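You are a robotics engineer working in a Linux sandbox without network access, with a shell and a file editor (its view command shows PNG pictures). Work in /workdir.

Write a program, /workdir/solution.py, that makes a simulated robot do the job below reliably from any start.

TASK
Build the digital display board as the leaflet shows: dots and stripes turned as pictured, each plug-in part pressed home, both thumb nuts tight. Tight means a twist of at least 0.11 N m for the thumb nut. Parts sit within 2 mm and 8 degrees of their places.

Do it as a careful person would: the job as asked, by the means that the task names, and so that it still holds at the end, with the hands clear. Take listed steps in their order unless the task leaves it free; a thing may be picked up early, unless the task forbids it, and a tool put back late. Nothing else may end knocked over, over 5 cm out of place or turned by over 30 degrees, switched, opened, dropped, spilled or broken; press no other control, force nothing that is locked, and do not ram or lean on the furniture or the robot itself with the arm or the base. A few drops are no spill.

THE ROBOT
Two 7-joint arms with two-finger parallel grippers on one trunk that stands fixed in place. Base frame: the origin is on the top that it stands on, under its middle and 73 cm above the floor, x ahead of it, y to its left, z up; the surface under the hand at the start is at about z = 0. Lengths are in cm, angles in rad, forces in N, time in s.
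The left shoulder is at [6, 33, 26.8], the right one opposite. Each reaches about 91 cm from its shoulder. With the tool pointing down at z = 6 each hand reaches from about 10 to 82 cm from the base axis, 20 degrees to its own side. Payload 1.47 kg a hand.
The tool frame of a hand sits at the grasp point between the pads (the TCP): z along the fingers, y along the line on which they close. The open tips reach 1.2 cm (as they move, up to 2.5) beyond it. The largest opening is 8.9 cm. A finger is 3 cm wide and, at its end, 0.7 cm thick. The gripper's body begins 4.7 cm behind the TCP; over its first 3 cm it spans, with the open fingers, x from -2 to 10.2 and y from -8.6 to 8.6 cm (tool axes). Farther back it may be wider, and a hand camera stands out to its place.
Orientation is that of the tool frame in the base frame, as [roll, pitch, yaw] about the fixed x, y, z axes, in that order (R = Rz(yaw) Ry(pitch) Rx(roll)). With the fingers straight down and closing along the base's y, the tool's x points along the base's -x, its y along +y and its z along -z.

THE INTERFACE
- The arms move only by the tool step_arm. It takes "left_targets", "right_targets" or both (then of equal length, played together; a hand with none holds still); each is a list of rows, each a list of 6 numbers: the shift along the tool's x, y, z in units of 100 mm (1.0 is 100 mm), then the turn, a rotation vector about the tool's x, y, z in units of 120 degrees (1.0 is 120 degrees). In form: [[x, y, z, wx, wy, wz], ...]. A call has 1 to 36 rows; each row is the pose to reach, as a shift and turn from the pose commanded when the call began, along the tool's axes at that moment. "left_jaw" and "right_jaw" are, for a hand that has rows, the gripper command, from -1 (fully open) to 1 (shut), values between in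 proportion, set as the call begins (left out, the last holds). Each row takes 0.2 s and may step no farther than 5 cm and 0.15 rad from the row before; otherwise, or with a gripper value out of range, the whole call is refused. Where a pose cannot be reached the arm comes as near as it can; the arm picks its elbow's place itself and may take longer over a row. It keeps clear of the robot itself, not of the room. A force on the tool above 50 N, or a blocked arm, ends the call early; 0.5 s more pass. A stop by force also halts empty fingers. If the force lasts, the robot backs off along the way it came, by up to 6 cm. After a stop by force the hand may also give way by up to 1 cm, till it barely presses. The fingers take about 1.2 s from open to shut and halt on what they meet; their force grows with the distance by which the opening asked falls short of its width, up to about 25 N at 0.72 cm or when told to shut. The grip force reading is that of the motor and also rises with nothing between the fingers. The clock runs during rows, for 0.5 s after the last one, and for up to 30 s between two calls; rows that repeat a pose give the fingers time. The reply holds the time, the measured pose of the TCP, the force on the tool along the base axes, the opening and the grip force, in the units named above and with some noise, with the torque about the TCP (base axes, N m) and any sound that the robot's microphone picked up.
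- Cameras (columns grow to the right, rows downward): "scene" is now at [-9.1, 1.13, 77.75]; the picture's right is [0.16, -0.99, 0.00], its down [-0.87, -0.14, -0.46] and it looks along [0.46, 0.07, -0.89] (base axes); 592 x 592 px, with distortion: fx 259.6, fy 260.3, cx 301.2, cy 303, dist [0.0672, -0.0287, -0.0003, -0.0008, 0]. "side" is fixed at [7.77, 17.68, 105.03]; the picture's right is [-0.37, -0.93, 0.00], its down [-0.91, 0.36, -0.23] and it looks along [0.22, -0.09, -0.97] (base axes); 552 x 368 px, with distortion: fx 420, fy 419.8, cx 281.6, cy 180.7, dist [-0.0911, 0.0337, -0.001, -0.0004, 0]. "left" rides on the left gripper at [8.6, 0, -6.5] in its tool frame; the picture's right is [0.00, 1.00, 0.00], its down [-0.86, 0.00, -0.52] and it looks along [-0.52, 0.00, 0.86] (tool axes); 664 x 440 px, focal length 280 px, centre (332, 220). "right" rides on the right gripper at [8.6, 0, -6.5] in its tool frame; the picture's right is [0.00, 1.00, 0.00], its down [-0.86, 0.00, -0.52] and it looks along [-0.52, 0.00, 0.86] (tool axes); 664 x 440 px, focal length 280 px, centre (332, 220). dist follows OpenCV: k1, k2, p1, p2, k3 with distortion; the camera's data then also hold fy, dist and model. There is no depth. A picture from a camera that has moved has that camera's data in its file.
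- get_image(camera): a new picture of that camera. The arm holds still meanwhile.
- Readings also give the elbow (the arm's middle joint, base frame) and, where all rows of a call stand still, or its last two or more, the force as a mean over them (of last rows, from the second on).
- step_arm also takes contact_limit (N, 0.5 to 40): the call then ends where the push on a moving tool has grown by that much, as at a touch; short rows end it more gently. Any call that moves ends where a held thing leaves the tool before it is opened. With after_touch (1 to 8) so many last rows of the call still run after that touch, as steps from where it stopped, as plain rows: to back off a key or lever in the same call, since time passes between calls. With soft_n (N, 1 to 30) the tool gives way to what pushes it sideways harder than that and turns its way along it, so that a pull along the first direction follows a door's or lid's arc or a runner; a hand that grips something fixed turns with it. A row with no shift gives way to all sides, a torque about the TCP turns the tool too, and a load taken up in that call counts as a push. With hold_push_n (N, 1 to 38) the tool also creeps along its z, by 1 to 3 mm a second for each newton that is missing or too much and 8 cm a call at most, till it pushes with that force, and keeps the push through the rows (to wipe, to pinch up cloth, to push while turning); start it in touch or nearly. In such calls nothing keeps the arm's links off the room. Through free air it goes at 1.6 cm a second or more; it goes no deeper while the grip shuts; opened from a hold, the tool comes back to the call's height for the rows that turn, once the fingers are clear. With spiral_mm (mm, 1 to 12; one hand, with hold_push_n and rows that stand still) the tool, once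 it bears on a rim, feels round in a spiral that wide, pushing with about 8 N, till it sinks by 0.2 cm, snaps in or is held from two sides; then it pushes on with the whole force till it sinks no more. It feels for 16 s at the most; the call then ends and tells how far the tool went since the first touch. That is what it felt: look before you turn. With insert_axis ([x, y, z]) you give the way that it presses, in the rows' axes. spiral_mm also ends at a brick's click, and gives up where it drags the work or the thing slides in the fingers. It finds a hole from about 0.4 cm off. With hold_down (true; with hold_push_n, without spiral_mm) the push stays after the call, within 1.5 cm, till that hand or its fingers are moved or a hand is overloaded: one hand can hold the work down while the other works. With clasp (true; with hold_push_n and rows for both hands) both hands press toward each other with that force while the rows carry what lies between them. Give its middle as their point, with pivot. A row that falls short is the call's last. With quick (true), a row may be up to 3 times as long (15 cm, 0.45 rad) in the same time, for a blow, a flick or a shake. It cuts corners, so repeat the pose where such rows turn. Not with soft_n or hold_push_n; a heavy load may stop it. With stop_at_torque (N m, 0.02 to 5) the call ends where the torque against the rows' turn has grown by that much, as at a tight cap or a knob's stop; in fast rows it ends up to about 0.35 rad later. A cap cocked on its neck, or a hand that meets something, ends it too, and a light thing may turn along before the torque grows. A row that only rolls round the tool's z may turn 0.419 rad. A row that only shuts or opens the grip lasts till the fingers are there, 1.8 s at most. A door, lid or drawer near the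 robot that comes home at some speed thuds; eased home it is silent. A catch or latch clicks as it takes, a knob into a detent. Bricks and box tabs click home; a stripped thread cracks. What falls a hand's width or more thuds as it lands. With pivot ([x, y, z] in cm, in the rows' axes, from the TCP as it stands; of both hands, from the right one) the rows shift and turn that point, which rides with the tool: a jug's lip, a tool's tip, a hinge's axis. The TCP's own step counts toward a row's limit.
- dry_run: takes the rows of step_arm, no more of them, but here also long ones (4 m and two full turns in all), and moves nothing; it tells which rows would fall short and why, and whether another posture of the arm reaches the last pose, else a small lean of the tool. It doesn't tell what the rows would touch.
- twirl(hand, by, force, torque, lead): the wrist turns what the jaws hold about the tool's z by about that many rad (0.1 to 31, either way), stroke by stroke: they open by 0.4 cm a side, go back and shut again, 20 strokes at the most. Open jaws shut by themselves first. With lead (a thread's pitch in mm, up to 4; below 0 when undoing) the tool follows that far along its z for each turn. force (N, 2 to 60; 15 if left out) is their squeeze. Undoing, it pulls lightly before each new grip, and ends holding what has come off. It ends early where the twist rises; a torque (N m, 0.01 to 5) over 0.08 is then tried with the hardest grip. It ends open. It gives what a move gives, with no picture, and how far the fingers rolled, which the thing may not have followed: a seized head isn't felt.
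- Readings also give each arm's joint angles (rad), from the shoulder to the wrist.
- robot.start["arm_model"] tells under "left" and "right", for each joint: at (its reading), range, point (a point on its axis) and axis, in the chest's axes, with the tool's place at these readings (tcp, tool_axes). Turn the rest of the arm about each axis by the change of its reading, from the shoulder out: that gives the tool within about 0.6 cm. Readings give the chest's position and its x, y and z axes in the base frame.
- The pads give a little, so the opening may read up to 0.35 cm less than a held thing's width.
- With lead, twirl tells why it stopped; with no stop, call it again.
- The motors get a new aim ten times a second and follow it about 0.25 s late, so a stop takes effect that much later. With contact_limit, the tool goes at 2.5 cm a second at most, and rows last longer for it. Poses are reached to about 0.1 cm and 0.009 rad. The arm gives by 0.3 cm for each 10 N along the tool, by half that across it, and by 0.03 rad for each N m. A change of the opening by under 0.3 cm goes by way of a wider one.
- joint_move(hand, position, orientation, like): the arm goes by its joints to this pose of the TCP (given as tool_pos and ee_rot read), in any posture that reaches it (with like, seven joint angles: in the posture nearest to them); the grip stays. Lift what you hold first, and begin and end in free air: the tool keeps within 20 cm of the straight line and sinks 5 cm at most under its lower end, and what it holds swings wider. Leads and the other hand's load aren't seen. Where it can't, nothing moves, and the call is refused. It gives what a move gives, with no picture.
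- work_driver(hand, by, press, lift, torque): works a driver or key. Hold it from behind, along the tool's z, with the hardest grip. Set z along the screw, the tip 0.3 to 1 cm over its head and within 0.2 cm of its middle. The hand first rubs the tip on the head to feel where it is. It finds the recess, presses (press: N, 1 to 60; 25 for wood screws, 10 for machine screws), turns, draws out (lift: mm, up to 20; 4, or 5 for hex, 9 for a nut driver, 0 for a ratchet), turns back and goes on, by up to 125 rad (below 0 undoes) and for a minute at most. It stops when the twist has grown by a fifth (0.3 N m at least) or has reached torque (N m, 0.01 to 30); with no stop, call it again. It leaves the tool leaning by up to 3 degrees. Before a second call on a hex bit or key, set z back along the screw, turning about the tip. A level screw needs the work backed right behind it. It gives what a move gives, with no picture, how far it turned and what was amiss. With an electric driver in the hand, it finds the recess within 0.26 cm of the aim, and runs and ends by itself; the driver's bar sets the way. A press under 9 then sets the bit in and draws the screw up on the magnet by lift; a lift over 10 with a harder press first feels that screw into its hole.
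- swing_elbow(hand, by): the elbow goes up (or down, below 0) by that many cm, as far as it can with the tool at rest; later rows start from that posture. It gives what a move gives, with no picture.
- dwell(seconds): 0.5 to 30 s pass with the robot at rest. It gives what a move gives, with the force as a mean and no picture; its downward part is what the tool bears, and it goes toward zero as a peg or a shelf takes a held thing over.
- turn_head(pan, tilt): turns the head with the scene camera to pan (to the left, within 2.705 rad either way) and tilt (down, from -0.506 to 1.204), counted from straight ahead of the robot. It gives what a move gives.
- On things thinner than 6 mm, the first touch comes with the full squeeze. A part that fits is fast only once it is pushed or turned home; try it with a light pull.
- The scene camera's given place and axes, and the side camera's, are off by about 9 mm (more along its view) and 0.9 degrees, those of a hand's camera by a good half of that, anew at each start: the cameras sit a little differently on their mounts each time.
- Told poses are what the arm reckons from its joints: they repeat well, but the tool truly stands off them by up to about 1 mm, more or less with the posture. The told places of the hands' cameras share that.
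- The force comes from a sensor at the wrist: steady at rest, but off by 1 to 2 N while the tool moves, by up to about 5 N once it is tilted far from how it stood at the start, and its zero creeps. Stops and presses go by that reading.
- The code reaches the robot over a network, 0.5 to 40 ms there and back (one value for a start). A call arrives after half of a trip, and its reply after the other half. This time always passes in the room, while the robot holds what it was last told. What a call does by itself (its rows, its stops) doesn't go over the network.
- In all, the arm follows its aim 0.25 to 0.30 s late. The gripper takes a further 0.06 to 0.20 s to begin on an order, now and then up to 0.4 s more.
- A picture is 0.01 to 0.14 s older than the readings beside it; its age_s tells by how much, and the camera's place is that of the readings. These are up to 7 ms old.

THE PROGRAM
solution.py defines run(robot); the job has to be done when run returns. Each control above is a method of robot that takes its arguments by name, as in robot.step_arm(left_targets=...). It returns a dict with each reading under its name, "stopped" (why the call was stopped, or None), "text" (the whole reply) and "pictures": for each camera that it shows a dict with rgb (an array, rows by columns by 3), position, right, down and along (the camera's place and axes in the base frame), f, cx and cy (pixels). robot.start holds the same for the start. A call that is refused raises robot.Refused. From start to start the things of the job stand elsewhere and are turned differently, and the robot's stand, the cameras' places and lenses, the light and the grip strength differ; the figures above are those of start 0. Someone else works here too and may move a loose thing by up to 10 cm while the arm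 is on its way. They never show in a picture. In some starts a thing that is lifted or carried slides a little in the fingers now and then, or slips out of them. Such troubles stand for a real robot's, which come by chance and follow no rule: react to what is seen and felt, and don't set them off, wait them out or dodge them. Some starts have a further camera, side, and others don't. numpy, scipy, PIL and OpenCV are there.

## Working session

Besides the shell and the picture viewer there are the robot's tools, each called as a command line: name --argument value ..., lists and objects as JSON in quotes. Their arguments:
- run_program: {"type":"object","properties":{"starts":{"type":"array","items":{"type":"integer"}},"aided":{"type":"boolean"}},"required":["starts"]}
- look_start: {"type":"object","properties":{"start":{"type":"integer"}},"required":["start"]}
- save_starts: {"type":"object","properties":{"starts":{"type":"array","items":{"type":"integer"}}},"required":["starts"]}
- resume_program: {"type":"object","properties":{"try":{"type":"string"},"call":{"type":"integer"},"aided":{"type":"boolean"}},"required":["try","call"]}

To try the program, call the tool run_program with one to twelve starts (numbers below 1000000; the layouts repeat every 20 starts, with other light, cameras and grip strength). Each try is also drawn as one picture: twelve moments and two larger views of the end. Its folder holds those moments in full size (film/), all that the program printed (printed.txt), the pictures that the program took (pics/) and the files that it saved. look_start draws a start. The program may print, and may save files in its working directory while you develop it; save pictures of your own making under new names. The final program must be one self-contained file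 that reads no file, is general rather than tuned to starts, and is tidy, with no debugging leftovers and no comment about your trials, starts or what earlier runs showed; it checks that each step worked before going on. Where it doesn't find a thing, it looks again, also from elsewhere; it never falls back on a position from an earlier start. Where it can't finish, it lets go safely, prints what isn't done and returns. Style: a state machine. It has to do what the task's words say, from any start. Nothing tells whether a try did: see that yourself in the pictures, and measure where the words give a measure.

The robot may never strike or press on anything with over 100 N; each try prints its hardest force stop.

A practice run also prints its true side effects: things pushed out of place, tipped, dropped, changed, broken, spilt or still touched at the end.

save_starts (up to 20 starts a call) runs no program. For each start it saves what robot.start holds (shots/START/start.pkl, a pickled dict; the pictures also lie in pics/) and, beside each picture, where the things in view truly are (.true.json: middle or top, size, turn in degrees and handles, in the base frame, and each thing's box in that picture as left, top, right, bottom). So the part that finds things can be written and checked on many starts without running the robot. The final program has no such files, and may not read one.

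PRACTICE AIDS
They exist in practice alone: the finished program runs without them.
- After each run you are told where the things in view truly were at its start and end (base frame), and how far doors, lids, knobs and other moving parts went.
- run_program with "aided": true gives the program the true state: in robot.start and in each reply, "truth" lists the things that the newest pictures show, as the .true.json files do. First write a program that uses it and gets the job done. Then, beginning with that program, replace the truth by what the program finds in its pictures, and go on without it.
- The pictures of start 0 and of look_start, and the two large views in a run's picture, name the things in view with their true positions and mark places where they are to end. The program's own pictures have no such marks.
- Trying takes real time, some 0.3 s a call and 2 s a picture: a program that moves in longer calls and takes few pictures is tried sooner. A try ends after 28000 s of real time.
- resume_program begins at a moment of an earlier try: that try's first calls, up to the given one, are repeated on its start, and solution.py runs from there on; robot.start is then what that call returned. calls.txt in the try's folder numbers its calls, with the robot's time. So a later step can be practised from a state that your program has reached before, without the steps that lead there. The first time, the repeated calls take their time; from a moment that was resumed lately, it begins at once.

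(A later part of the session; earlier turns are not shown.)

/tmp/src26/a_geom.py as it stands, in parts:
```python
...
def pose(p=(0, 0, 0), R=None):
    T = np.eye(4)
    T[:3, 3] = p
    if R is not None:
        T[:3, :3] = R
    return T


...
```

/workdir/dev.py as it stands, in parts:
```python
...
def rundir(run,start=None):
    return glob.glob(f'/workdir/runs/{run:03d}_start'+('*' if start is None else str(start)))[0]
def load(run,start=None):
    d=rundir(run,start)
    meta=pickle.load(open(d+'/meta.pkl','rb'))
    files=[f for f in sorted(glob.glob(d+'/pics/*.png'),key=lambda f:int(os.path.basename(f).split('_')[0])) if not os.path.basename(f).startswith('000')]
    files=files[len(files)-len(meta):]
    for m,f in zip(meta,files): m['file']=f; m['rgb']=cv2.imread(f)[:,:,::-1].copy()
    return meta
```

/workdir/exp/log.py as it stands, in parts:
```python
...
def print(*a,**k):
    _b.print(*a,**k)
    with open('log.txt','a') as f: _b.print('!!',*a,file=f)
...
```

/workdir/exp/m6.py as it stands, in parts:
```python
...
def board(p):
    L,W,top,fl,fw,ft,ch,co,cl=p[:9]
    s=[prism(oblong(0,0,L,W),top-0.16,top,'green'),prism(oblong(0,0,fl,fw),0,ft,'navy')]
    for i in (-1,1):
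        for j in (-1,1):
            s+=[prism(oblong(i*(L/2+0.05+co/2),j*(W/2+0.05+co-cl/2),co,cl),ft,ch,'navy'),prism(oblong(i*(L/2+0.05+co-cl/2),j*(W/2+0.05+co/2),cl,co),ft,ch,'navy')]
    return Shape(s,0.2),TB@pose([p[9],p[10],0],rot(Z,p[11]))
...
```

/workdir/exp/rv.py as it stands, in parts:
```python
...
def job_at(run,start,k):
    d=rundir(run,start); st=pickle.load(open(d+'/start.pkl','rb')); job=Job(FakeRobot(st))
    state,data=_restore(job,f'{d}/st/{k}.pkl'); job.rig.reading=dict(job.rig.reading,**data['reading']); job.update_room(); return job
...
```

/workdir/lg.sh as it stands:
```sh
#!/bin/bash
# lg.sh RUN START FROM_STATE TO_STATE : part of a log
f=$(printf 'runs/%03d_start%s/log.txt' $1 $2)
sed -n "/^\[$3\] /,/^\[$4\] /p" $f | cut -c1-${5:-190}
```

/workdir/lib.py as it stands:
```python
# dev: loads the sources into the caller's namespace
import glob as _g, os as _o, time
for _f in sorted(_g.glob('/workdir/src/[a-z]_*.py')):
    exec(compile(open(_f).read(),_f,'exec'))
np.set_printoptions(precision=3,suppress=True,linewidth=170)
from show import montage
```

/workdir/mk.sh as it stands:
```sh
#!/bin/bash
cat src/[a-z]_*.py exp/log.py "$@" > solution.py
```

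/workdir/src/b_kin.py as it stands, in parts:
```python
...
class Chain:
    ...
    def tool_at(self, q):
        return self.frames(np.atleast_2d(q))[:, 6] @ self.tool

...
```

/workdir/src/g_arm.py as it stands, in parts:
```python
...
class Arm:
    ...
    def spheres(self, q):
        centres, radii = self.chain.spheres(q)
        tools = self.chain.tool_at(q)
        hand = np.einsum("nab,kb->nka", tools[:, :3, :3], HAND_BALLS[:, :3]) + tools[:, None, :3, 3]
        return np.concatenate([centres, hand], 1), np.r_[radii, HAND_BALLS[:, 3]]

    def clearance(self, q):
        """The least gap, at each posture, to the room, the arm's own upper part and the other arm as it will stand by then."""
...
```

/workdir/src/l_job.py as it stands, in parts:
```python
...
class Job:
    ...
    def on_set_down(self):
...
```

```bash
cd /workdir; cat src/d_models.py
```

```text
# ----------------------------------------------------------------------------
# The kit, the fixtures and the hand
# ----------------------------------------------------------------------------

PIN = 0.55
PCB_TOP, SOCKET_TOP, TIGHT_NUT = 1.6, 2.2, 3.55
STUDS = {"left": -7.9, "right": 7.9}
FULL_OPENING = 8.89


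@dataclass(eq=False)
class Kind:
    """A sort of part. Its frame stands at its foot; a round body has its axis along z."""

    name: str
    size: tuple
    solids: list
    pins: list = ()
    round: bool = False
    spins: int = 1
    flips: bool = False
    striped: bool = False
    dotted: bool = False  # its last solid is a dot that tells which way round it is

    def __post_init__(self):
        self.middle = np.array([0, 0, PIN * bool(self.pins) + self.size[2] / 2])
        self.half = np.array(self.size) / 2
        self.body = Shape(self.solids)
        self.shape = Shape(self.solids + list(self.pins))
        flips = [np.eye(3), rot(X, 180)][:1 + self.flips]
        self.same = [self.turned(rot(Z, 360 * i / self.spins) @ R) for i in range(self.spins) for R in flips]
        self.rests, self.firmness = self._rests()

    def turned(self, R):
        return pose(self.middle) @ pose(R=R) @ pose(-self.middle)

    def _rests(self):
        """The poses in which the part lies on a level surface with its middle above the origin, and how firmly."""
        rests, firmness = [], []
        corners = self.shape.corners - self.middle
        for facet in ConvexHull(corners).equations:
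            up, height = -facet[:3], -facet[3]
            R = Rotation.align_vectors([Z], [up])[0].as_matrix()
            feet = (corners[corners @ up < 0.02 - height] @ R[:2].T).astype(np.float32)
            margin = cv2.pointPolygonTest(cv2.convexHull(feet), (0, 0), True)
            if self.round and abs(up[2]) < 0.05:
                up, R, margin = Y, rot(X, 90), 0.3 * self.size[2]
            known = any(up @ (rest @ T)[2, :3] > 0.99 for rest in rests for T in self.same)
            if height < 2 and (margin > 0.145 * height or up[2] > 0.999) and not known:
                rests.append(pose(height * Z, R) @ pose(-self.middle))
                firmness.append(margin / height)
        return rests, firmness


def block(length, width, height, paint, top=None, x=0, y=0, z=0, **flags):
    return prism(oblong(x, y, length, width), z, z + height, paint, top, **flags)


def disc(diameter, height, paint, top=None, bottom=None, x=0, y=0, z=0, n=24):
    return prism(circle(x, y, diameter / 2, n), z, z + height, paint, top, bottom)


def dot(x, y, diameter, z, paint):
    return mark(circle(x, y, diameter / 2, 12), z, paint)


def combs(length, apart):
    return [block(length, 0.08, PIN, "pins", y=y, thin=True) for y in (-apart / 2, apart / 2)]


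def legs(span, count=2):
    return [block(0.1, 0.1, PIN, "wire", x=x) for x in np.linspace(-span / 2, span / 2, count)]


def digit():
    top = PIN + 0.85
    bars = [oblong(0.11 * y - 0.065, y, 1.0, 0.26) for y in (-1.19, 0, 1.19)]
    bars += [[(x + 0.11 * b + a, b) for a, b in oblong(0, y, 0.26, 0.95)] for x in (-0.63, 0.52) for y in (-0.6, 0.6)]
    marks = [mark(bar, top, "white") for bar in bars] + [dot(0.9, -1.24, 0.36, top, "red")]
    return Kind("digit", (2.5, 3.4, 0.85), [block(2.5, 3.4, 0.85, "grey", "face", z=PIN), *marks], combs(1.2, 2.54), dotted=True)


def colon():
    marks = [dot(0, y, 0.38, PIN + 0.85, "white") for y in (-0.6, 0.6)]
    return Kind("colon", (1.0, 3.4, 0.85), [block(1.0, 3.4, 0.85, "grey", "black", z=PIN), *marks], combs(0.45, 2.54), spins=2)


def chip(name, length, width, spot, text, rows):
    marks = [mark(oblong(0.2, 0, text, 0.33), PIN + 0.45, "text"), dot(*spot, 0.3, PIN + 0.45, "white")]
    return Kind(name, (length, width, 0.45), [block(length, width, 0.45, "black", z=PIN), *marks], combs(length - 0.35, rows), dotted=True)


def capacitor(name, diameter, height, paint, apart):
    sleeve = ["stripe" if abs(i - 9) <= 1 else paint for i in range(20)]
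    marks = [dot(0, 0, 0.8 * diameter, PIN + height, "lid"), mark(oblong(-0.45 * diameter, 0, 0.1 * diameter, 0.42 * diameter), PIN + height, "stripe")]
    return Kind(name, (diameter, diameter, height), [disc(diameter, height, sleeve, z=PIN, n=20), *marks], legs(apart), round=True, striped=True)


def ring(name, diameter, height, paint, top, hole, flips):
    mouth = dot(0, 0, hole, height, "hole")
    solids = [disc(diameter, height, paint, top, top), mouth, mouth.moved(pose(height * Z, rot(X, 180)))]
    return Kind(name, (diameter, diameter, height), solids, round=True, spins=24, flips=flips)


def cap(paint):
    solids = [disc(1.28, 0.92, paint), dot(0, 0, 0.45, 0, "hole").moved(pose(R=rot(X, 180)))]
    return Kind(f"{paint} cap", (1.28, 1.28, 0.92), solids, round=True, spins=24)


def pane():
    outline = [(i * x, j * y) for i, j in ((1, 1), (-1, 1), (-1, -1), (1, -1)) for x, y in ((8.8, 1.85), (8.55, 2.1))[::i * j]]
    holes = [dot(x, 0, 0.48, 0.25, "hole") for x in (-7.9, 7.9)]
    return Kind("pane", (17.6, 4.2, 0.25), [prism(outline, 0, 0.25, "glass"), *holes], spins=2, flips=True)


KINDS = {kind.name: kind for kind in [
    digit(), colon(), pane(), cap("red"), cap("yellow"),
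    chip("long chip", 3.55, 1.5, (-1.37, -0.51), 1.5, 1.2),
    chip("short chip", 2.0, 1.0, (-0.58, -0.29), 1.0, 0.76),
    capacitor("blue capacitor", 1.3, 2.15, "blue", 0.5),
    capacitor("brown capacitor", 1.0, 1.55, "brown", 0.35),
    Kind("relay", (1.9, 1.5, 1.45), [block(1.9, 1.5, 1.45, "orange", z=PIN)], combs(1.25, 1.0), spins=2),
    Kind("buzzer", (1.6, 1.6, 0.95), [disc(1.6, 0.95, "black", z=PIN), dot(0, 0, 0.26, PIN + 0.95, "pit")], legs(0.7, 3),
         round=True, spins=2),
    Kind("fuse", (0.62, 0.62, 3.2), [disc(0.62, 0.6, "metal", n=12), disc(0.58, 2.0, "white", z=0.6, n=12),
                                     disc(0.62, 0.6, "metal", z=2.6, n=12)], round=True, spins=24, flips=True),
    Kind("cell", (2.0, 2.0, 0.32), [disc(2.0, 0.32, "metal", "mirror", "mirror")], round=True, spins=24, flips=True),
    ring("spacer", 1.1, 1.7, "nylon", "white", 0.5, flips=True),
    ring("nut", 1.8, 0.72, "knurl", "brass", 0.44, flips=False),  # its faces look alike, but only one takes the thread
]}


@dataclass(eq=False)
class Seat:
    """Where a part belongs in the board's frame: x runs to the right and y to the back."""

    label: str
    kind: Kind
    place: np.ndarray
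    entry: float = PIN  # how far above its place the part first meets the board
    push: float = 14.0  # the force that sends it home, N
    snaps: bool = True
    screws: bool = False
    drop: float = 0.0  # how far above its place it may be let go


def lying(name, x, y, z, R):
    """The pose of a part on its side, from its middle."""
    return pose([x, y, z], R) @ pose(-KINDS[name].middle)


def seat(label, name, x, y, z=SOCKET_TOP - PIN, R=None, **how):
    return Seat(label, KINDS[name], pose([x, y, z]) if R is None else lying(name, x, y, z, R), **how)


SEATS = [
    *[seat(f"digit {i + 1}", "digit", x, 3.3) for i, x in enumerate((-5.1, -2.2, 2.2, 5.1))],
    seat("colon", "colon", 0, 3.3),
    seat("long chip", "long chip", -5.2, -1.2), seat("short chip", "short chip", -0.4, -1.2),
    seat("brown capacitor", "brown capacitor", 6.8, -1.2), seat("blue capacitor", "blue capacitor", 3.4, -1.2),
    seat("buzzer", "buzzer", -3.4, -4.3), seat("relay", "relay", -6.8, -4.3),
    seat("fuse", "fuse", 0.1, -4.3, 2.4, rot(Y, 90) @ rot(Z, 90), entry=0.5),
    seat("cell", "cell", 3.5, -4.3, 2.6, rot(X, 90), entry=0.9, push=4, snaps=False, drop=0.5),
    *[seat(f"{paint} cap", f"{paint} cap", x, -4.3, 2.05, entry=0.45, push=17) for paint, x in (("red", 6.1), ("yellow", 8.3))],
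    *[seat(f"{side} spacer", "spacer", x, 3.3, PCB_TOP, entry=2.95, push=4, snaps=False, drop=1.0) for side, x in STUDS.items()],
    seat("pane", "pane", 0, 3.3, 3.3, entry=1.25, push=4, snaps=False),
    *[seat(f"{side} nut", "nut", x, 3.3, 3.9, entry=0.65, push=4, snaps=False, screws=True) for side, x in STUDS.items()],
]

# Where the rack keeps parts, in its own frame.
HOMES = {"pane": pose([0, 4.2, 2]), "fuse": lying("fuse", 0.45, -4.8, 2, rot(Y, 90) @ rot(Z, 90)), "cell": lying("cell", 5.4, -4.8, 2, rot(X, 90))}


def socket(x, y, length, width, slot, apart, foot=PCB_TOP, paint="black"):
    slots = [mark(oblong(x, y + dy, slot, 0.16), foot + 0.6, "pit") for dy in {-apart / 2, apart / 2}]
    return [block(length, width, 0.6, paint, x=x, y=y, z=foot), *slots]


def board_shape():
    solids = [block(23.35, 13.1, 0.5, "navy", y=0.15)]
    for i in (-1, 1):
        for j in (-1, 1):
            solids += [block(0.5, 1.7, 1.22, "navy", x=9.8 * i, y=0.15 + 5.7 * j, z=0.5),
                       block(1.2, 0.5, 1.22, "navy", x=8.95 * i, y=0.15 + 6.3 * j, z=0.5)]
        solids += [dot(10.8 * i, 0.15, 0.8, 0.5, "metal"), disc(0.36, 2.95, "metal", x=7.9 * i, y=3.3, z=PCB_TOP, n=8),
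                   block(0.5, 0.9, 0.9, "metal", x=0.1 + i, y=-4.3, z=PCB_TOP, thin=True),
                   block(0.1, 0.6, 1.0, "metal", x=0.1 + 1.73 * i, y=-4.3, z=PCB_TOP, thin=True),
                   block(1.2, 1.2, 0.43, "black", x=7.2 + 1.1 * i, y=-4.3, z=PCB_TOP),
                   disc(0.4, 0.47, "metal", x=7.2 + 1.1 * i, y=-4.3, z=2.03, n=8)]
    solids += [block(19, 12, 0.16, "green", y=0.15, z=PCB_TOP - 0.16), block(2.6, 0.9, 0.9, "black", x=3.5, y=-4.3, z=PCB_TOP)]
    for row in [(x, 3.3, 2.3, 3.2, 1.32, 2.54) for x in (-5.1, -2.2, 2.2, 5.1)] + [
            (0, 3.3, 1.0, 3.2, 0.56, 2.54), (-5.2, -1.2, 3.8, 1.8, 3.35, 1.2), (-0.4, -1.2, 2.2, 1.3, 1.75, 0.76),
            (3.4, -1.2, 1.3, 0.9, 0.65, 0), (6.8, -1.2, 1.1, 0.9, 0.49, 0), (-6.8, -4.3, 2.1, 1.7, 1.35, 1.0),
            (-3.4, -4.3, 1.5, 1.0, 0.9, 0)]:
        solids += socket(*row)
    return Shape(solids, 0.25)


def foam_shape():
    solids = [block(18, 13.6, 1.0, "pink")]
    for row in [(x, 4.0, 2.5, 3.4, 1.35, 2.54) for x in (-6.6, -2.2, 2.2, 6.6)] + [
            (-7.0, -2.6, 1.2, 3.4, 0.6, 2.54), (-2.0, -0.4, 4.0, 2.0, 3.4, 1.2), (2.8, -0.4, 1.5, 1.1, 0.7, 0),
            (6.8, -0.4, 1.3, 1.1, 0.55, 0), (-2.0, -4.4, 2.4, 1.5, 1.8, 0.76), (2.8, -4.4, 2.3, 1.9, 1.4, 1.0),
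            (6.8, -4.4, 1.7, 1.2, 0.95, 0)]:
        solids += socket(*row, foot=1.0, paint="pink")
    return Shape(solids, 0.3)


def rack_shape():
    solids = [block(19, 13.6, 1.0, "pine"), block(2.9, 1.1, 0.8, "pine", x=5.4, y=-4.8, z=1)]
    for i in (-1, 1):
        solids += [block(0.75, 3.2, 1.0, "pine", x=5.5 * i, y=4.2, z=1), block(0.35, 1.25, 0.9, "pine", x=0.45 + i, y=-4.8, z=1),
                   disc(0.3, 0.8, "pine", x=-5.4 + 1.8 * i, y=-0.6, z=1, n=6)]
    return Shape(solids, 0.3)


BOARD, FOAM, RACK = board_shape(), foam_shape(), rack_shape()
LEAFLET = Shape([prism([(0, 0), (22, 0), (22, 34), (20, 34)], -21, 21, "print").moved(pose(R=rot(X, 90)))], 0.5)
FULL_RACK = Shape(RACK.solids + [KINDS["pane"].solids[0].moved(HOMES["pane"])], 0.3)


# The camera mast and the columns of the arms.
POSTS = np.array([[0, 0, 0], [6, 33, 0], [6, -33, 0]])
STAND = Shape([disc(9.9, 5.5, "black", n=16), disc(7, 9, "black", n=12), block(20, 5.3, 2.6, "black", x=-2.7, z=8.1),
               disc(4, 75, "black", n=8).moved(pose([-0.5, 0, 10], rot(Y, -9))),
               *[disc(width, height, "paper", x=x, y=y, n=16) for x, y, _ in POSTS[1:] for width, height in ((9.6, 20), (12.8, 1.2))]], 0.3)


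def room_shape(board, leaflets):
    """What the arms keep clear of, from the board's place and the poses that the leaflet may have."""
    walls = [block(400, 100, 280, "paper", y=board[1] + 61 + 50, z=-80), block(100, 400, 280, "paper", x=board[0] + 39 + 50, z=-80)]
    columns = [disc(14.8, 15.5, "paper", x=x, y=y, z=4.5, n=16) for x, y, _ in POSTS[1:]]  # the robot keeps this far from itself
    return Shape(walls + columns + STAND.solids + [solid.moved(T) for T in leaflets for solid in LEAFLET.solids])


# Spheres round the hand in the tool frame (x, y, z, radius); the last HAND_TIPS are the fingers.
HAND_BALLS = np.array([[0, 0, -13, 5], [0, 2.5, -8.5, 4], [0, -2.5, -8.5, 4], [0, 6, -5, 2.6], [0, -6, -5, 2.6],
                       [8.9, 0, -6.8, 2.3], [6, 0, -10, 2.3], [0, 2.5, -2, 2.2], [0, -2.5, -2, 2.2], [0, 0, 0.8, 1.7]])
HAND_TIPS = 3


def fingertip(opening):
    """How far the fingers reach beyond the TCP."""
    return np.sqrt(5.5 ** 2 - (opening / 2 - 0.9) ** 2) - 3.03


def finger_ends(opening, inset=(0, 0, 0)):
    """The outer corners of the fingertips in the tool frame, or points that much inside them."""
    return np.array([(i, j, 1) for i in (-1, 1) for j in (-1, 1)]) * (np.array([1.6, opening / 2 + 0.7, fingertip(opening)]) - inset)


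def finger_solids(opening):
    """The plate, the rib and the links of both fingers, in the tool frame."""
    y, z = 0.51 * opening - 0.014, fingertip(opening)

    def rib(half, outline):
        return prism(outline, -half, half, "black").moved(pose(R=np.array([Y, Z, X]).T))

    plate = [(-1.6, z - 4.1), (-1.6, z - 0.23), (-1.37, z), (1.37, z), (1.6, z - 0.23), (1.6, z - 4.1)]
    finger = [prism(plate, -y - 0.62, -y, "black").moved(pose(R=rot(X, 90))),
              rib(0.8, oblong(y + 0.96, z - 2.4, 0.69, 2.48)),
              rib(2.3, [(y + 0.1, z - 4.4), (y + 0.7, z - 3.9), (y + 1.5, z - 4.2), (y + 1.6, z - 5.0), (2.7, -7.5), (0.3, -7.5)]),
              rib(1.1, [(y, z - 3.4), (y + 1.5, z - 3.4), (0.6 * y + 4.5, -5.5), (0.6 * y + 0.7, -5.5)])]
    return finger + [solid.moved(pose(R=rot(Z, 180))) for solid in finger]
```

```bash
cd /workdir; grep -n -E "SWING (0\.[2-9]|1\.|2\.)|leant|blocked" runs/047_*/log.txt | cut -c1-300 | head -20; sed -n 1255,1290p runs/047_start500/log.txt | cut -c1-200
```

```text
runs/047_start500/log.txt:1269:   #909 1655 st r6 jaw=0.44 p=[21.45,-10.34,7.33] F=[0.0,0.1,0.0] w=2.44   SWING 0.97 [0.29, -0.85, 1.78, 2.98, -0.48, 0.55, 2.38] -> [0.796, 0.12, 0.972, 2.873, -1.332, 1.319, 2.957]
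runs/047_start500/log.txt:1270:   #910 1657 st r7 lim=6 p=[21.49,-10.25,4.74] F=[0.0,-0.4,-0.3] w=2.44   SWING 0.31 [0.84, 0.31, 0.9, 2.83, -1.42, 1.43, 3.06] -> [1.143, 0.255, 0.606, 2.827, -1.395, 1.339, 3.06]
runs/047_start500/log.txt:1274:   #913 1661 st r10 lim=4 p=[21.36,-10.22,2.45] F=[0.3,0.0,-0.4] w=2.44   SWING 1.30 [1.14, 0.27, 0.6, 2.82, -1.4, 1.35, 3.07] -> [2.445, 0.398, -0.627, 2.805, -1.246, 0.963, 3.054]
runs/047_start506/log.txt:1087:   #785 1565 st l14 lim=6 p=[18.4,7.05,4.22] F=[-0.3,1.0,1.0] w=1.56   SWING 0.32 [0.26, -0.45, 1.24, 2.95, 0.49, 0.36, 2.57] -> [0.377, -0.363, 1.03, 2.967, 0.171, 0.319, 2.789]
runs/047_start506/log.txt:1290:   #933 1849 st l4  p=[16.01,11.83,6.12] F=[-1.0,0.6,0.7] w=8.89   SWING 0.33 [0.28, -0.83, 1.09, 2.98, 0.98, 0.92, 2.03] -> [0.559, -0.618, 0.763, 3.025, 0.663, 0.707, 2.255]
runs/047_start507/log.txt:1290:   #991 1858 jo l0 dq=2.21 p=[24.4,23.75,11.24] F=[-0.7,-0.6,0.0] w=1.28 stopped: the arm was blocked (forearm on something outside) the left forearm leant on something, up to 25 N | stops so far: 1 
runs/047_start507/log.txt:1291:!! blue capacitor: the left arm did not take its posture: stopped (left hand): the arm was blocked (forearm on something outside); the commanded pose is now the measured one
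runs/047_start507/log.txt:1359:   #1037 1958 jo l0 dq=0.02 p=[13.96,14.39,12.45] F=[-0.6,-0.6,0.0] w=1.28  the left forearm leant on something, up to 5 N | stops so far: 1 
runs/047_start512/log.txt:821:   #595 1053 st l4  p=[16.96,18.32,7.54] F=[-0.6,0.0,0.2] w=8.83   SWING 0.28 [0.15, -1.0, 0.95, 3.03, 0.83, 1.2, -0.41] -> [0.384, -0.822, 0.672, 3.058, 0.59, 1.026, -0.22]
runs/047_start518/log.txt:226:   #166 315 st l16 jaw=0.03 p=[25.59,24.26,7.37] F=[0.3,-0.8,0.0] w=4.31   SWING 0.42 [-0.3, -1.01, 1.09, 3.01, 0.88, 1.04, 1.33] -> [0.014, -0.737, 0.691, 3.056, 0.457, 0.805, 1.637]
   #898 1637 jo r0 dq=0.02 p=[22.7,-11.43,8.41] F=[0.1,-0.5,-0.1] w=8.84   
   REFUSED joint_move it found no way there; nothing moved [0.365, -0.569, 1.173, 2.936, -0.401, 0.648, 2.25] [0.48, -0.56, 1.42, 2.97, -0.86, 0.81, 2.55] [21.4, -10.3, 10.5]
   #899 1639 jo r0 dq=0.02 p=[31.65,-16.89,16.77] F=[0.4,-0.6,-0.1] w=8.84   
   #900 1640 jo r0 dq=0.03 p=[35.92,-28.1,23.83] F=[0.2,0.1,0.1] w=8.84   
   #901 1642 jo r0 dq=0.02 p=[33.0,-20.71,19.29] F=[-0.1,-0.1,-0.2] w=8.84   
   #902 1644 jo r0 dq=0.01 p=[28.29,-14.29,15.37] F=[0.2,0.0,0.4] w=8.84   
   REFUSED joint_move it found no way there; nothing moved [0.367, -0.585, 0.955, 2.829, -0.564, 0.927, 2.442] [0.48, -0.56, 1.42, 2.97, -0.86, 0.81, 2.55] [21.4, -10.3, 10.5]
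   #903 1645 jo r0 dq=0.01 p=[23.38,-0.02,20.95] F=[-0.3,-0.4,0.1] w=8.84   
   #904 1646 jo r0 dq=0.01 p=[33.35,-12.51,25.56] F=[-0.4,0.0,-0.2] w=8.84   
   #905 1648 jo r0 dq=0.03 p=[35.95,-28.12,23.87] F=[0.0,0.4,-0.3] w=8.84   
   #906 1649 jo r0 dq=0.02 p=[32.99,-20.71,19.39] F=[0.3,0.3,0.3] w=8.84   
   #907 1651 jo r0 dq=0.02 p=[28.31,-14.22,15.42] F=[0.5,0.1,0.0] w=8.84   
   REFUSED joint_move it found no way there; nothing moved [0.36, -0.581, 0.965, 2.824, -0.567, 0.934, 2.449] [0.48, -0.56, 1.42, 2.97, -0.86, 0.81, 2.55] [21.4, -10.3, 10.5]
   #908 1652 jo r0 dq=0.03 p=[30.09,-4.17,16.12] F=[0.1,0.0,-0.2] w=8.84   
   #909 1655 st r6 jaw=0.44 p=[21.45,-10.34,7.33] F=[0.0,0.1,0.0] w=2.44   SWING 0.97 [0.29, -0.85, 1.78, 2.98, -0.48, 0.55, 2.38] -> [0.796, 0.12, 0.972, 2.873, -1.332, 1.319, 2.957]
   #910 1657 st r7 lim=6 p=[21.49,-10.25,4.74] F=[0.0,-0.4,-0.3] w=2.44   SWING 0.31 [0.84, 0.31, 0.9, 2.83, -1.42, 1.43, 3.06] -> [1.143, 0.255, 0.606, 2.827, -1.395, 1.339, 3.06]
   #911 1658 st r3  p=[21.49,-10.26,4.74] F=[0.0,-0.4,-0.3] w=2.44   
   #912 pic 180 right e=[0.04 0.   0.06] [-1 -1  0]
  . track [-0.04  0.12  0.  ] m 4.3 s 0.87
   #913 1661 st r10 lim=4 p=[21.36,-10.22,2.45] F=[0.3,0.0,-0.4] w=2.44   SWING 1.30 [1.14, 0.27, 0.6, 2.82, -1.4, 1.35, 3.07] -> [2.445, 0.398, -0.627, 2.805, -1.246, 0.963, 3.054]
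   #914 1662 st r2 jaw=1.0 p=[21.36,-10.25,2.4] F=[-0.3,0.1,-0.4] w=1.6   
[240] call 914 LIFT buzzer 
   #915 1664 st r7  p=[21.4,-10.25,4.95] F=[0.2,-0.4,-0.5] w=1.6   
[241] call 915 SHOW buzzer 
   #916 1665 st r2  p=[21.44,-10.31,10.43] F=[0.2,-0.3,-0.1] w=1.6   
   #917 1667 jo r0 dq=0.03 p=[25.17,-16.83,10.72] F=[-0.2,0.3,-0.3] w=1.6   
   #918 1668 jo r0 dq=0.06 p=[27.3,-20.6,12.77] F=[0.0,-0.1,-0.1] w=1.6   
   #919 1670 jo r0 dq=0.04 p=[30.87,-23.36,17.12] F=[-0.1,0.1,-0.1] w=1.6   
   #920 1671 jo r0 dq=0.01 p=[36.05,-28.09,23.83] F=[0.0,-0.1,-0.3] w=1.6   
   #921 1673 jo r0 dq=0.00 p=[33.92,-16.78,21.01] F=[-0.1,0.3,-0.3] w=1.6   
   #922 1675 jo r0 dq=0.01 p=[33.79,-8.14,20.93] F=[-0.2,0.4,0.0] w=1.6   
   #923 1676 jo r0 dq=0.01 p=[36.22,-3.13,20.62] F=[0.4,0.1,-0.2] w=1.6   
   #924 1677 st r3  p=[36.22,-3.12,20.65] F=[-0.1,-0.1,-0.2] w=1.6   
   #925 1679 jo l0 dq=0.01 p=[29.23,21.48,20.25] F=[-0.3,1.0,-0.6] w=2.48   
   #926 1681 jo l0 dq=0.01 p=[28.66,9.75,19.39] F=[-0.3,0.9,-0.4] w=2.48   
   #927 1682 jo l0 dq=0.12 p=[30.77,5.3,14.79] F=[-0.4,0.7,-0.3] w=2.48   
```

```bash
cd /workdir; grep -n "fuse" runs/047_start518/log.txt | head -60 | cut -c1-170
```

```text
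828:[145] call 606 INSPECT fuse 
837:  . review fuse -> fuse [ 29.75 -33.77   1.99] up -0.03 yaw 1 m 5.9 s 0.61 l 1 moved [ 0.02  0.   -0.05]
838:[146] call 614 PLAN fuse 
839:[147] call 614 PICK fuse right cost 5.1 w 0.6 gap 0.45 -89/43/0 > -90/45/0 seats=True at [ 29.8 -35.4   1.9]
847:[148] call 620 LIFT fuse 
849:[149] call 621 SEAT fuse 
863:[150] call 632 VERIFY fuse 
866:[151] call 633 PRESS fuse 
875:!! fuse: the part does not go home
876:[152] call 640 RECOVER fuse 
879:[153] call 642 CHOOSE fuse 
880:[154] call 642 SEARCH fuse 
885:[155] call 646 CHOOSE fuse 
886:[156] call 646 INSPECT fuse 
891:  . review fuse -> fuse [28.69 -7.72  2.8 ] up 0.00 yaw -2 m 2.7 s 0.63 l 0 moved [-0.1   0.03  0.9 ]
892:  . review fuse -> fuse [28.54 -9.3   2.8 ] up 0.00 yaw 0 m -1.8 s 0.55 l 0 moved [1.1  0.22 0.  ]
893:[157] call 650 PLAN fuse 
894:[158] call 650 PICK fuse right cost 5.5 w 0.6 gap 0.45 -92/38/0 > -90/38/0 seats=True at [28.6 -9.3  2.8]
904:[159] call 658 LIFT fuse 
910:!! fuse: the part is stuck fast
911:[160] call 662 RECOVER fuse 
914:[161] call 664 CHOOSE fuse 
915:[162] call 664 INSPECT fuse 
920:  . review fuse -> fuse [28.74 -7.66  2.85] up 0.17 yaw 180 m 3.3 s 0.70 l 1 moved [0.05 0.05 0.05]
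921:[163] call 668 PLAN fuse 
922:[164] call 668 VERIFY fuse 
930:[165] call 673 PRESS fuse 
937:!! fuse: the part does not go home
938:[166] call 678 RECOVER fuse 
941:[167] call 680 CHOOSE fuse 
942:[168] call 680 SEARCH fuse 
947:[169] call 684 CHOOSE fuse 
948:[170] call 684 INSPECT fuse 
953:  . review fuse -> fuse [28.76 -7.57  2.8 ] up 0.00 yaw -2 m 3.0 s 0.47 l 0 moved [-0.01  0.06  0.9 ]
954:[171] call 688 PLAN fuse 
955:[172] call 688 PICK fuse right cost 5.7 w 0.6 gap 0.45 -92/38/0 > -90/38/0 seats=True at [28.7 -9.2  2.8]
965:[173] call 696 LIFT fuse 
971:!! fuse: the part is stuck fast
972:[174] call 700 RECOVER fuse 
975:[175] call 702 CHOOSE fuse 
976:[176] call 702 INSPECT fuse 
981:  . review fuse -> fuse [28.74 -7.67  2.91] up 0.17 yaw 179 m 3.5 s 0.68 l 1 moved [-0.02 -0.09  0.11]
982:[177] call 706 PLAN fuse 
983:[178] call 706 PICK fuse right cost 5.3 w 0.6 gap 0.45 -91/28/-0 > -90/38/0 seats=True at [28.8 -6.1  3.2]
991:[179] call 712 LIFT fuse 
997:!! fuse: the part is stuck fast
998:[180] call 716 RECOVER fuse 
1001:[181] call 718 CHOOSE fuse 
1002:[182] call 718 INSPECT fuse 
1007:  . review fuse -> fuse [28.7  -7.69  2.96] up 0.18 yaw 180 m 3.6 s 0.62 l 1 moved [-0.04 -0.02  0.05]
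1008:[183] call 722 PLAN fuse 
1009:[184] call 722 PICK fuse right cost 5.3 w 0.6 gap 0.45 -90/27/0 > -90/38/0 seats=True at [28.7 -6.1  3.2]
1017:[185] call 728 LIFT fuse 
1024:!! fuse: the part is stuck fast
1025:[186] call 733 RECOVER fuse 
1028:[187] call 735 CHOOSE fuse 
1029:[188] call 735 INSPECT fuse 
1034:  . review fuse -> fuse [28.69 -7.83  3.03] up -0.18 yaw -6 m 3.6 s 0.66 l 1 moved [-0.01 -0.14  0.08]
1035:[189] call 739 PLAN fuse 
1036:[190] call 739 PICK fuse right cost 5.3 w 0.6 gap 0.45 -91/27/-0 > -90/38/0 seats=True at [28.7 -9.4  2.7]
```

```bash
cd /workdir; sed -n 1270,1296p runs/047_start507/log.txt | cut -c1-260; echo; sed -n 1345,1362p runs/047_start507/log.txt | cut -c1-260; ./lg.sh 47 518 149 152; cat src/b_kin.py
```

```text
   #977 1826 st l4 jaw=-1.0 p=[27.0,38.61,7.55] F=[-0.7,-1.0,0.1] w=8.88   
   #978 pic 155 left e=[-0.03 -0.03 -0.02] [2 2 0]
   #979 1827 st l4  p=[25.39,29.87,7.59] F=[-0.6,-0.9,0.0] w=8.88   
   #980 pic 156 left e=[0.01 0.08 0.02] [-1 -2  0]
  . review blue capacitor -> blue capacitor [26.65 34.14  0.61] up 0.00 yaw -60 m 3.6 s 0.62 l 0 moved [-0.05  0.03  0.  ]
[193] call 980 PLAN blue capacitor 
[194] call 980 PICK blue capacitor left cost 17.0 w 1.3 gap 0.22 -150/-0/15 > 30/-0/-15 seats=False at [25.2 33.3  0.6]
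   #981 1839 st l2  p=[25.39,29.79,11.06] F=[-0.7,-0.8,-0.1] w=8.88   
   #982 1843 jo l0 dq=0.02 p=[27.2,33.1,10.98] F=[-0.4,-0.4,0.1] w=8.88   
   #983 1845 st l4 jaw=0.61 p=[27.23,33.14,7.74] F=[-0.6,-0.9,0.4] w=1.76   
   #984 1847 st l8 lim=6 p=[27.24,33.15,4.92] F=[-0.5,-0.7,0.1] w=1.76   
   #985 1848 st l3  p=[27.25,33.14,4.93] F=[-0.7,-0.8,0.1] w=1.76   
   #986 pic 157 left e=[ 0.03 -0.    0.01] [ 0  0 -2]
  . track [0.01 0.05 0.  ] m 3.5 s 0.70
   #987 1851 st l9 lim=4 p=[26.94,33.62,2.82] F=[-0.6,-0.7,0.1] w=1.76   
   #988 1852 st l2 jaw=1.0 p=[26.94,33.62,2.81] F=[-0.4,-0.9,0.1] w=1.28   
[195] call 988 LIFT blue capacitor 
   #989 1854 st l7  p=[26.91,33.62,5.33] F=[-0.7,-0.8,0.0] w=1.28   
[196] call 989 SET_DOWN blue capacitor 
   #990 1855 st l2  p=[26.8,33.64,10.93] F=[-0.6,-0.8,-0.1] w=1.28   
   #991 1858 jo l0 dq=2.21 p=[24.4,23.75,11.24] F=[-0.7,-0.6,0.0] w=1.28 stopped: the arm was blocked (forearm on something outside) the left forearm leant on something, up to 25 N | stops so far: 1 
!! blue capacitor: the left arm did not take its posture: stopped (left hand): the arm was blocked (forearm on something outside); the commanded pose is now the measured one
[197] call 991 RECOVER blue capacitor 
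   #992 1860 dw l0 sec=1.5 p=[24.4,23.77,11.23] F=[-0.8,-0.8,0.0] w=1.28  stops so far: 1 
[198] call 992 SET_DOWN blue capacitor 
   #993 1865 st l16  p=[33.88,3.97,7.78] F=[-0.5,-0.7,-0.1] w=1.28  stops so far: 1 
   #994 1867 st l9 lim=6 p=[33.86,3.9,4.22] F=[-0.6,-0.9,-0.1] w=1.28  stops so far: 1 

   #1030 pic 163 left e=[ 0.01  0.04 -0.03] [-1 -3  2]
  . track [0.07 0.02 0.  ] m 3.6 s 0.55
   #1031 1941 st l10 lim=4 p=[12.0,14.23,2.4] F=[-0.4,-0.8,0.4] w=2.24  stops so far: 1 
   #1032 1942 st l2 jaw=1.0 p=[12.0,14.23,2.4] F=[-0.4,-0.5,0.3] w=1.28  stops so far: 1 
[209] call 1032 LIFT blue capacitor 
   #1033 1944 st l7  p=[12.06,14.26,4.86] F=[-0.4,-0.6,-0.1] w=1.28  stops so far: 1 
[210] call 1033 SHOW blue capacitor 
   #1034 1946 st l2  p=[12.09,14.16,10.55] F=[-0.2,-0.4,0.3] w=1.28  stops so far: 1 
   REFUSED joint_move it found no way there; nothing moved [0.951, -0.503, 1.443, 2.927, -0.428, 1.122, 2.52] [0.78, -0.59, 0.91, 2.94, -0.17, 1.16, 1.74] [17.3, 20.2, 10.5]
   REFUSED joint_move it found no way there; nothing moved [0.951, -0.503, 1.443, 2.927, -0.428, 1.122, 2.52] [0.78, -0.59, 0.91, 2.94, -0.17, 1.16, 1.74] [17.3, 20.2, 10.5]
   REFUSED joint_move it found no way there; nothing moved [0.951, -0.503, 1.443, 2.927, -0.428, 1.122, 2.52] [0.54, -0.57, 0.81, 2.95, -0.43, 0.95, 1.43] [24.9, 19.1, 11.4]
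   REFUSED joint_move it found no way there; nothing moved [0.951, -0.503, 1.443, 2.927, -0.428, 1.122, 2.52] [0.54, -0.57, 0.81, 2.95, -0.43, 0.95, 1.43] [24.9, 19.1, 11.4]
   #1035 1955 jo l0 dq=0.02 p=[19.0,20.23,12.93] F=[-0.4,-0.6,-0.2] w=1.28  stops so far: 1 
   #1036 1956 jo l0 dq=0.04 p=[18.85,27.42,12.38] F=[-0.3,-0.9,-0.2] w=1.28  stops so far: 1 
   #1037 1958 jo l0 dq=0.02 p=[13.96,14.39,12.45] F=[-0.6,-0.6,0.0] w=1.28  the left forearm leant on something, up to 5 N | stops so far: 1 
   #1038 1961 jo l0 dq=0.00 p=[21.76,1.22,16.49] F=[-0.4,-0.9,0.1] w=1.28  stops so far: 1 
   #1039 1963 jo l0 dq=0.02 p=[39.97,-3.0,19.5] F=[-0.5,-0.8,-0.2] w=1.28  stops so far: 1 
   #1040 1965 st l6  p=[30.45,4.17,20.64] F=[-0.2,-0.7,-0.1] w=1.28  stops so far: 1 
[149] call 621 SEAT fuse 
   #622 1119 st r2  p=[29.74,-33.36,10.8] F=[1.4,1.4,-1.1] w=0.55   
   #623 1120 jo r0 dq=0.09 p=[31.63,-19.68,11.63] F=[1.2,1.2,-1.3] w=0.55   
   #624 1122 jo r0 dq=0.01 p=[28.69,-7.3,10.75] F=[1.6,1.4,-1.1] w=0.55   
   #625 1123 st r3  p=[28.71,-7.35,7.73] F=[1.4,1.4,-1.1] w=0.55   
   #626 1125 st r5 lim=6 p=[28.72,-7.35,6.0] F=[1.6,1.5,-1.1] w=0.55   
   #627 pic 129 right e=[-0.01 -0.01  0.01] [2 1 1]
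   #628 1126 st r6  p=[28.74,-7.29,5.65] F=[1.5,1.5,-1.3] w=0.55   
   #629 1130 st r17 lim=9.0 p=[28.75,-7.23,4.98] F=[1.1,1.1,0.7] w=0.55 row 15: touch  
  . push 0.09 False
   #630 1132 st r12 lim=14.0 p=[28.74,-7.23,4.98] F=[1.1,0.8,1.1] w=0.55 row 8: touch  
  . push on 0.09 False
   #631 1134 st r2 jaw=0.78 p=[28.71,-7.34,5.0] F=[1.3,1.5,-1.3] w=1.01   
   #632 1135 st r5  p=[28.74,-7.32,7.49] F=[1.4,1.5,-1.5] w=1.01   
[150] call 632 VERIFY fuse 
   #633 pic 130 right e=[-0.01  0.01  0.01] [1 1 0]
  . shows [ 0.05 -0.04  0.  ] m 3.4 s 0.50
[151] call 633 PRESS fuse 
   #634 1136 st r1  p=[28.73,-7.27,10.7] F=[1.4,1.3,-1.5] w=1.01   
   #635 1140 jo r0 dq=0.12 p=[27.79,-7.39,9.97] F=[0.8,1.2,-1.0] w=1.01   
   #636 1144 jo r0 dq=0.01 p=[28.63,-7.87,10.99] F=[0.5,1.0,-0.3] w=1.01   
   #637 1146 st r4 jaw=1.0 p=[28.67,-7.82,7.38] F=[0.5,0.9,-0.3] w=0.0   
   #638 1147 st r4 lim=6 p=[28.66,-7.86,5.98] F=[0.3,0.9,-0.4] w=0.0   
   #639 1151 st r22 lim=18.0 p=[28.7,-7.8,5.37] F=[-0.7,0.0,3.5] w=0.0 row 19: touch  
  . press 0.27
   #640 1152 st r2  p=[28.66,-7.84,7.79] F=[0.3,1.0,-0.6] w=0.0   
!! fuse: the part does not go home
[152] call 640 RECOVER fuse 

# ----------------------------------------------------------------------------
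# Arm kinematics
# ----------------------------------------------------------------------------


class Chain:
    """One arm's joints, from the model that the robot tells."""

    def __init__(self, model, chest):
        self.at = np.array(model["at"])
        self.low, self.high = np.array(model["range"]).T
        self.points = np.array(model["point"]) + chest
        self.axes = unit(model["axis"])
        self.tool = pose(np.array(model["tcp"]) + chest, Rotation.from_matrix(np.array(model["tool_axes"]).T).as_matrix())
        self.shoulder = self.points[0]
        self.sense = np.sign(self.axes[0, 2])
        self.balls = self._balls()

    def _balls(self):
        """Spheres round the links: (joint that carries it, centre at the model's readings, radius)."""
        upright = self.frames(np.zeros((1, 7)))[0]
        outline = [(1, 0, 0, 6, 6), (1, 0, 9, 4, 6), (2, 0, 18, 0, 6), (2, 5.2, 29.3, 3, 6), (3, 5.2, 29.3, 6.5, 5),
                   (3, -2.5, 31, 5, 5), (3, -2.5, 39, 2, 5), (4, -2.5, 47, 0, 5), (4, -2.5, 55, 3, 5),
                   (4, -2.5, 63.5, 4, 5), (5, -10, 63.5, 0, 5), (5, -10, 70, 0, 4.5)]
        return [(j, apply(inv(upright[j]), self.shoulder + [x, s * y, z]), r)
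                for j, x, z, y, r in outline for s in ((1, -1) if y else (1,))]

    def frames(self, q):
        """For postures q (n x 7), how each link has moved from the model's readings."""
        out = np.empty((len(q), 7, 4, 4))
        T = np.eye(4)
        for j in range(7):
            K = np.cross(np.eye(3), self.axes[j])
            a = (q[:, j] - self.at[j])[:, None, None]
            step = np.tile(np.eye(4), (len(q), 1, 1))
            step[:, :3, :3] += np.sin(a) * K + (1 - np.cos(a)) * (K @ K)
            step[:, :3, 3] = self.points[j] - step[:, :3, :3] @ self.points[j]
            out[:, j] = T = T @ step
        return out

    def tool_at(self, q):
        return self.frames(np.atleast_2d(q))[:, 6] @ self.tool

    def spheres(self, q):
        """Centres (n x k x 3) and radii (k) of the spheres round the links."""
        F = self.frames(np.atleast_2d(q))
        centres = np.stack([F[:, j, :3, :3] @ c + F[:, j, :3, 3] for j, c, _ in self.balls], 1)
        return centres, np.array([r for _, _, r in self.balls])

    def _jacobians(self, F):
        axes = np.einsum("njab,jb->nja", F[:, :, :3, :3], self.axes)
        points = np.einsum("njab,jb->nja", F[:, :, :3, :3], self.points) + F[:, :, :3, 3]
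        return np.concatenate([np.cross(axes, (F[:, 6] @ self.tool)[:, None, :3, 3] - points) / 30, axes], 2)

    def agility(self, q):
        """How freely the tool can move from each posture: 0 at a singular one, about 0.4 at best."""
        J = self._jacobians(self.frames(np.atleast_2d(q)))
        return np.sqrt(np.abs(np.linalg.eigvalsh(J.transpose(0, 2, 1) @ J)[:, 0]))

    def solve(self, targets, q, rounds=25):
        """Postures near q (n x 7) that reach the targets (n x 4 x 4), and which of them do."""
        q = np.array(q, float)
        for _ in range(rounds):
            F = self.frames(q)
            T = F[:, 6] @ self.tool
            error = np.hstack([(targets[:, :3, 3] - T[:, :3, 3]) / 30,
                               rotvec(targets[:, :3, :3] @ T[:, :3, :3].transpose(0, 2, 1))])
            size = np.linalg.norm(error, axis=1)
            if size.max() < 3e-4:
                break
            J = self._jacobians(F)
            gain = np.linalg.solve(J.transpose(0, 2, 1) @ J + 1e-3 * np.eye(6), error[..., None])
            step = (J @ gain)[..., 0]
            q += step / np.maximum(1, np.abs(step).max(1, keepdims=True) / 0.5)
            q[:, :6] = np.clip(q[:, :6], self.low[:6], self.high[:6])
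        q[:, 6] = wrap(q[:, 6], 2 * np.pi)
        return q, (size < 2e-3) & (self.slack(q) >= 0)

    def slack(self, q):
        """How far the postures are from the nearest joint limit."""
        return np.minimum(q - self.low, self.high - q).min(-1)

    def postures(self, target):
        """Postures that reach the target with the elbow swung to different sides."""
        flange = apply(target, [0, 0, -15]) - self.shoulder
        toward = np.arctan2(flange[1], flange[0])
        bend = np.interp(np.hypot(*flange[:2]), [20, 70], [-0.5, 0.8])
        seeds = [[self.sense * (toward - swing), bend, self.sense * swing, 2.6 - bend, 0, 0.6, 0]
                 for swing in (0, 0.4, -0.4, 0.8, -0.8, 1.3, -1.3)]
        seeds += [[self.sense * toward, bend, 0, 2.6 - bend, roll, 0.3, 0] for roll in (1.2, -1.2, 2.4, -2.4)]
        seeds = np.array(seeds)
        spin = (self.tool_at(seeds)[:, :3, :3].transpose(0, 2, 1) @ target[:3, :3])
        seeds[:, 6] = self.sense * np.arctan2(spin[:, 1, 0] - spin[:, 0, 1], spin[:, 0, 0] + spin[:, 1, 1])
        q, good = self.solve(np.tile(target, (len(seeds), 1, 1)), seeds)
        return q[good]
```

```bash
cd /workdir; ls runs/047_start507; grep -n -E "^ *(990|991|992|1036|1037)\b" runs/047_start507/calls.txt | cut -c1-400; cat > /tmp/a.py <<'E'
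import sys; sys.path.insert(0,'/workdir/exp')
from rv import *
for k in (196,197,198,210,211):
    job=job_at(47,507,k); a=job.rig.arms['left']; print(k,a.joints, a.pose[:3,3].round(1), job.rig.reading['left_elbow'], a.clearance(a.joints), job.table.board[:2,3].round(1))
print(a.chain.low,a.chain.high)
E
./mk.sh exp/o.py; ./py /tmp/a.py
```

```text
calls.txt
film
film.png
log.txt
meta.pkl
pics
printed.txt
solution.py
st
start.pkl
swings.pkl
990:990 1855.4 s step_arm
991:991 1858.2 s joint_move
992:992 1860.3 s dwell
1036:1036 1956.3 s joint_move
1037:1037 1958.5 s joint_move
196 [ 0.283 -0.433 -0.18   3.007 -0.417  0.768 -2.175] [26.9 33.6  5.3] [-1.11, 35.99, 55.6] [5.229] [23.  -7.7]
197 [ 0.524 -0.864 -0.091  3.058 -0.066  0.965 -0.712] [24.4 23.8 11.2] [-10.1, 42.89, 49.81] [-0.373] [23.  -7.7]
198 [ 0.524 -0.862 -0.091  3.058 -0.066  0.965 -0.714] [24.4 23.8 11.2] [-10.11, 42.81, 49.82] [-0.35] [23.  -7.7]
210 [ 0.452 -0.585  1.99   2.885 -0.351  0.911  2.608] [12.1 14.3  4.9] [-12.2, 36.48, 50.11] [3.602] [23.  -7.7]
211 [ 0.595 -0.37  -0.241  2.801  1.454  1.047 -2.1  ] [30.4  4.2 20.6] [1.89, 37.29, 55.98] [4.938] [23.  -7.7]
[-3.054 -2.025 -3.054 -0.052 -3.054 -1.658 -3.054] [3.054 2.059 3.054 3.159 3.054 3.107 3.054]
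```

```bash
cd /workdir; cat > /tmp/a.py <<'E'
import sys; sys.path.insert(0,'/workdir/exp')
from rv import *
sw=pickle.load(open(rundir(47,507)+'/swings.pkl','rb'))
e=[s for s in sw if s[0]==990][0]; q0=e[4]; print('q0',q0)
job=job_at(47,507,196); a=job.rig.arms['left']
R=job.rig.reading; R['left_joint angles']=q0.tolist(); T=a.chain.tool_at(q0)[0]; R['left_tool_pos']=T[:3,3].tolist(); R['left_ee_rot']=Rotation.from_matrix(T[:3,:3]).as_euler('xyz').tolist(); a.aim=a.pose
class Stop(Exception): pass
def jm(q):
    print('goal',q.round(2),a.chain.tool_at(q)[0][:3,3].round(1))
    path=np.linspace(q0,q,11)
    c,r=a.spheres(path)
    for p,cl,ci in zip(path,a.clearance(path),c): print(p.round(2),round(cl,2),a.chain.tool_at(p)[0][:3,3].round(1), 'wall',round((job.table.board[1,3]+61-ci[:,1]-r).min(),1),'col',round((np.linalg.norm(ci[-10:,:2]-[6,33],axis=1)-r[-10:]).min(),1))
    raise Stop
a._joint_move=jm
a.rise=lambda:None
try: job.on_set_down()
except Stop: pass
E
./py /tmp/a.py; grep -c "dq=" runs/04[5-7]_*/log.txt | awk -F: '{s+=$2} END {print s}'; grep -h -o "dq=[0-9.]*" runs/04[0-7]_*/log.txt | sort | uniq -c | tail -25; grep -l -E "leant" runs/0[34]*/log.txt
```

```text
q0 [ 0.316 -0.66  -0.166  2.948 -0.347  1.049 -2.236]
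goal [ 0.85 -0.54  0.28  2.85  0.17  1.08  1.5 ] [14.8 14.  11. ]
[ 0.32 -0.66 -0.17  2.95 -0.35  1.05 -2.24] 3.79 [26.8 33.6 10.9] wall 3.8 col 12.5
[ 0.37 -0.65 -0.12  2.94 -0.3   1.05 -1.86] 3.56 [26.6 31.4 11. ] wall 3.6 col 14.4
[ 0.42 -0.64 -0.08  2.93 -0.24  1.06 -1.49] 3.42 [26.3 29.2 11.1] wall 3.4 col 13.1
[ 0.48 -0.63 -0.03  2.92 -0.19  1.06 -1.12] 3.38 [25.6 26.9 11.2] wall 3.4 col 13.2
[ 0.53 -0.61  0.01  2.91 -0.14  1.06 -0.74] 3.42 [24.8 24.7 11.2] wall 3.4 col 14.6
[ 0.58 -0.6   0.06  2.9  -0.09  1.07 -0.37] 3.54 [23.7 22.6 11.2] wall 3.5 col 16.9
[ 0.64 -0.59  0.1   2.89 -0.04  1.07  0.  ] 3.74 [22.3 20.6 11.2] wall 3.7 col 18.4
[ 0.69 -0.58  0.15  2.88  0.02  1.07  0.38] 4.0 [20.8 18.7 11.2] wall 4.0 col 17.8
[ 0.74 -0.57  0.19  2.87  0.07  1.08  0.75] 4.33 [19.  17.  11.1] wall 4.3 col 15.6
[ 0.8  -0.56  0.24  2.86  0.12  1.08  1.12] 4.72 [17.  15.4 11.1] wall 4.7 col 14.1
[ 0.85 -0.54  0.28  2.85  0.17  1.08  1.5 ] 5.15 [14.8 14.  11. ] wall 5.2 col 13.9
2952
     48 dq=0.10
     48 dq=0.11
     35 dq=0.12
     27 dq=0.13
     29 dq=0.14
     16 dq=0.15
     18 dq=0.16
     23 dq=0.17
      8 dq=0.18
     11 dq=0.19
      5 dq=0.20
      3 dq=0.21
      5 dq=0.22
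      1 dq=0.23
      3 dq=0.24
      2 dq=0.25
      3 dq=0.27
      5 dq=0.30
      1 dq=0.31
      1 dq=0.32
      2 dq=0.35
      1 dq=0.39
      1 dq=0.40
      1 dq=0.54
      1 dq=2.21
runs/042_start418/log.txt
runs/047_start507/log.txt
```

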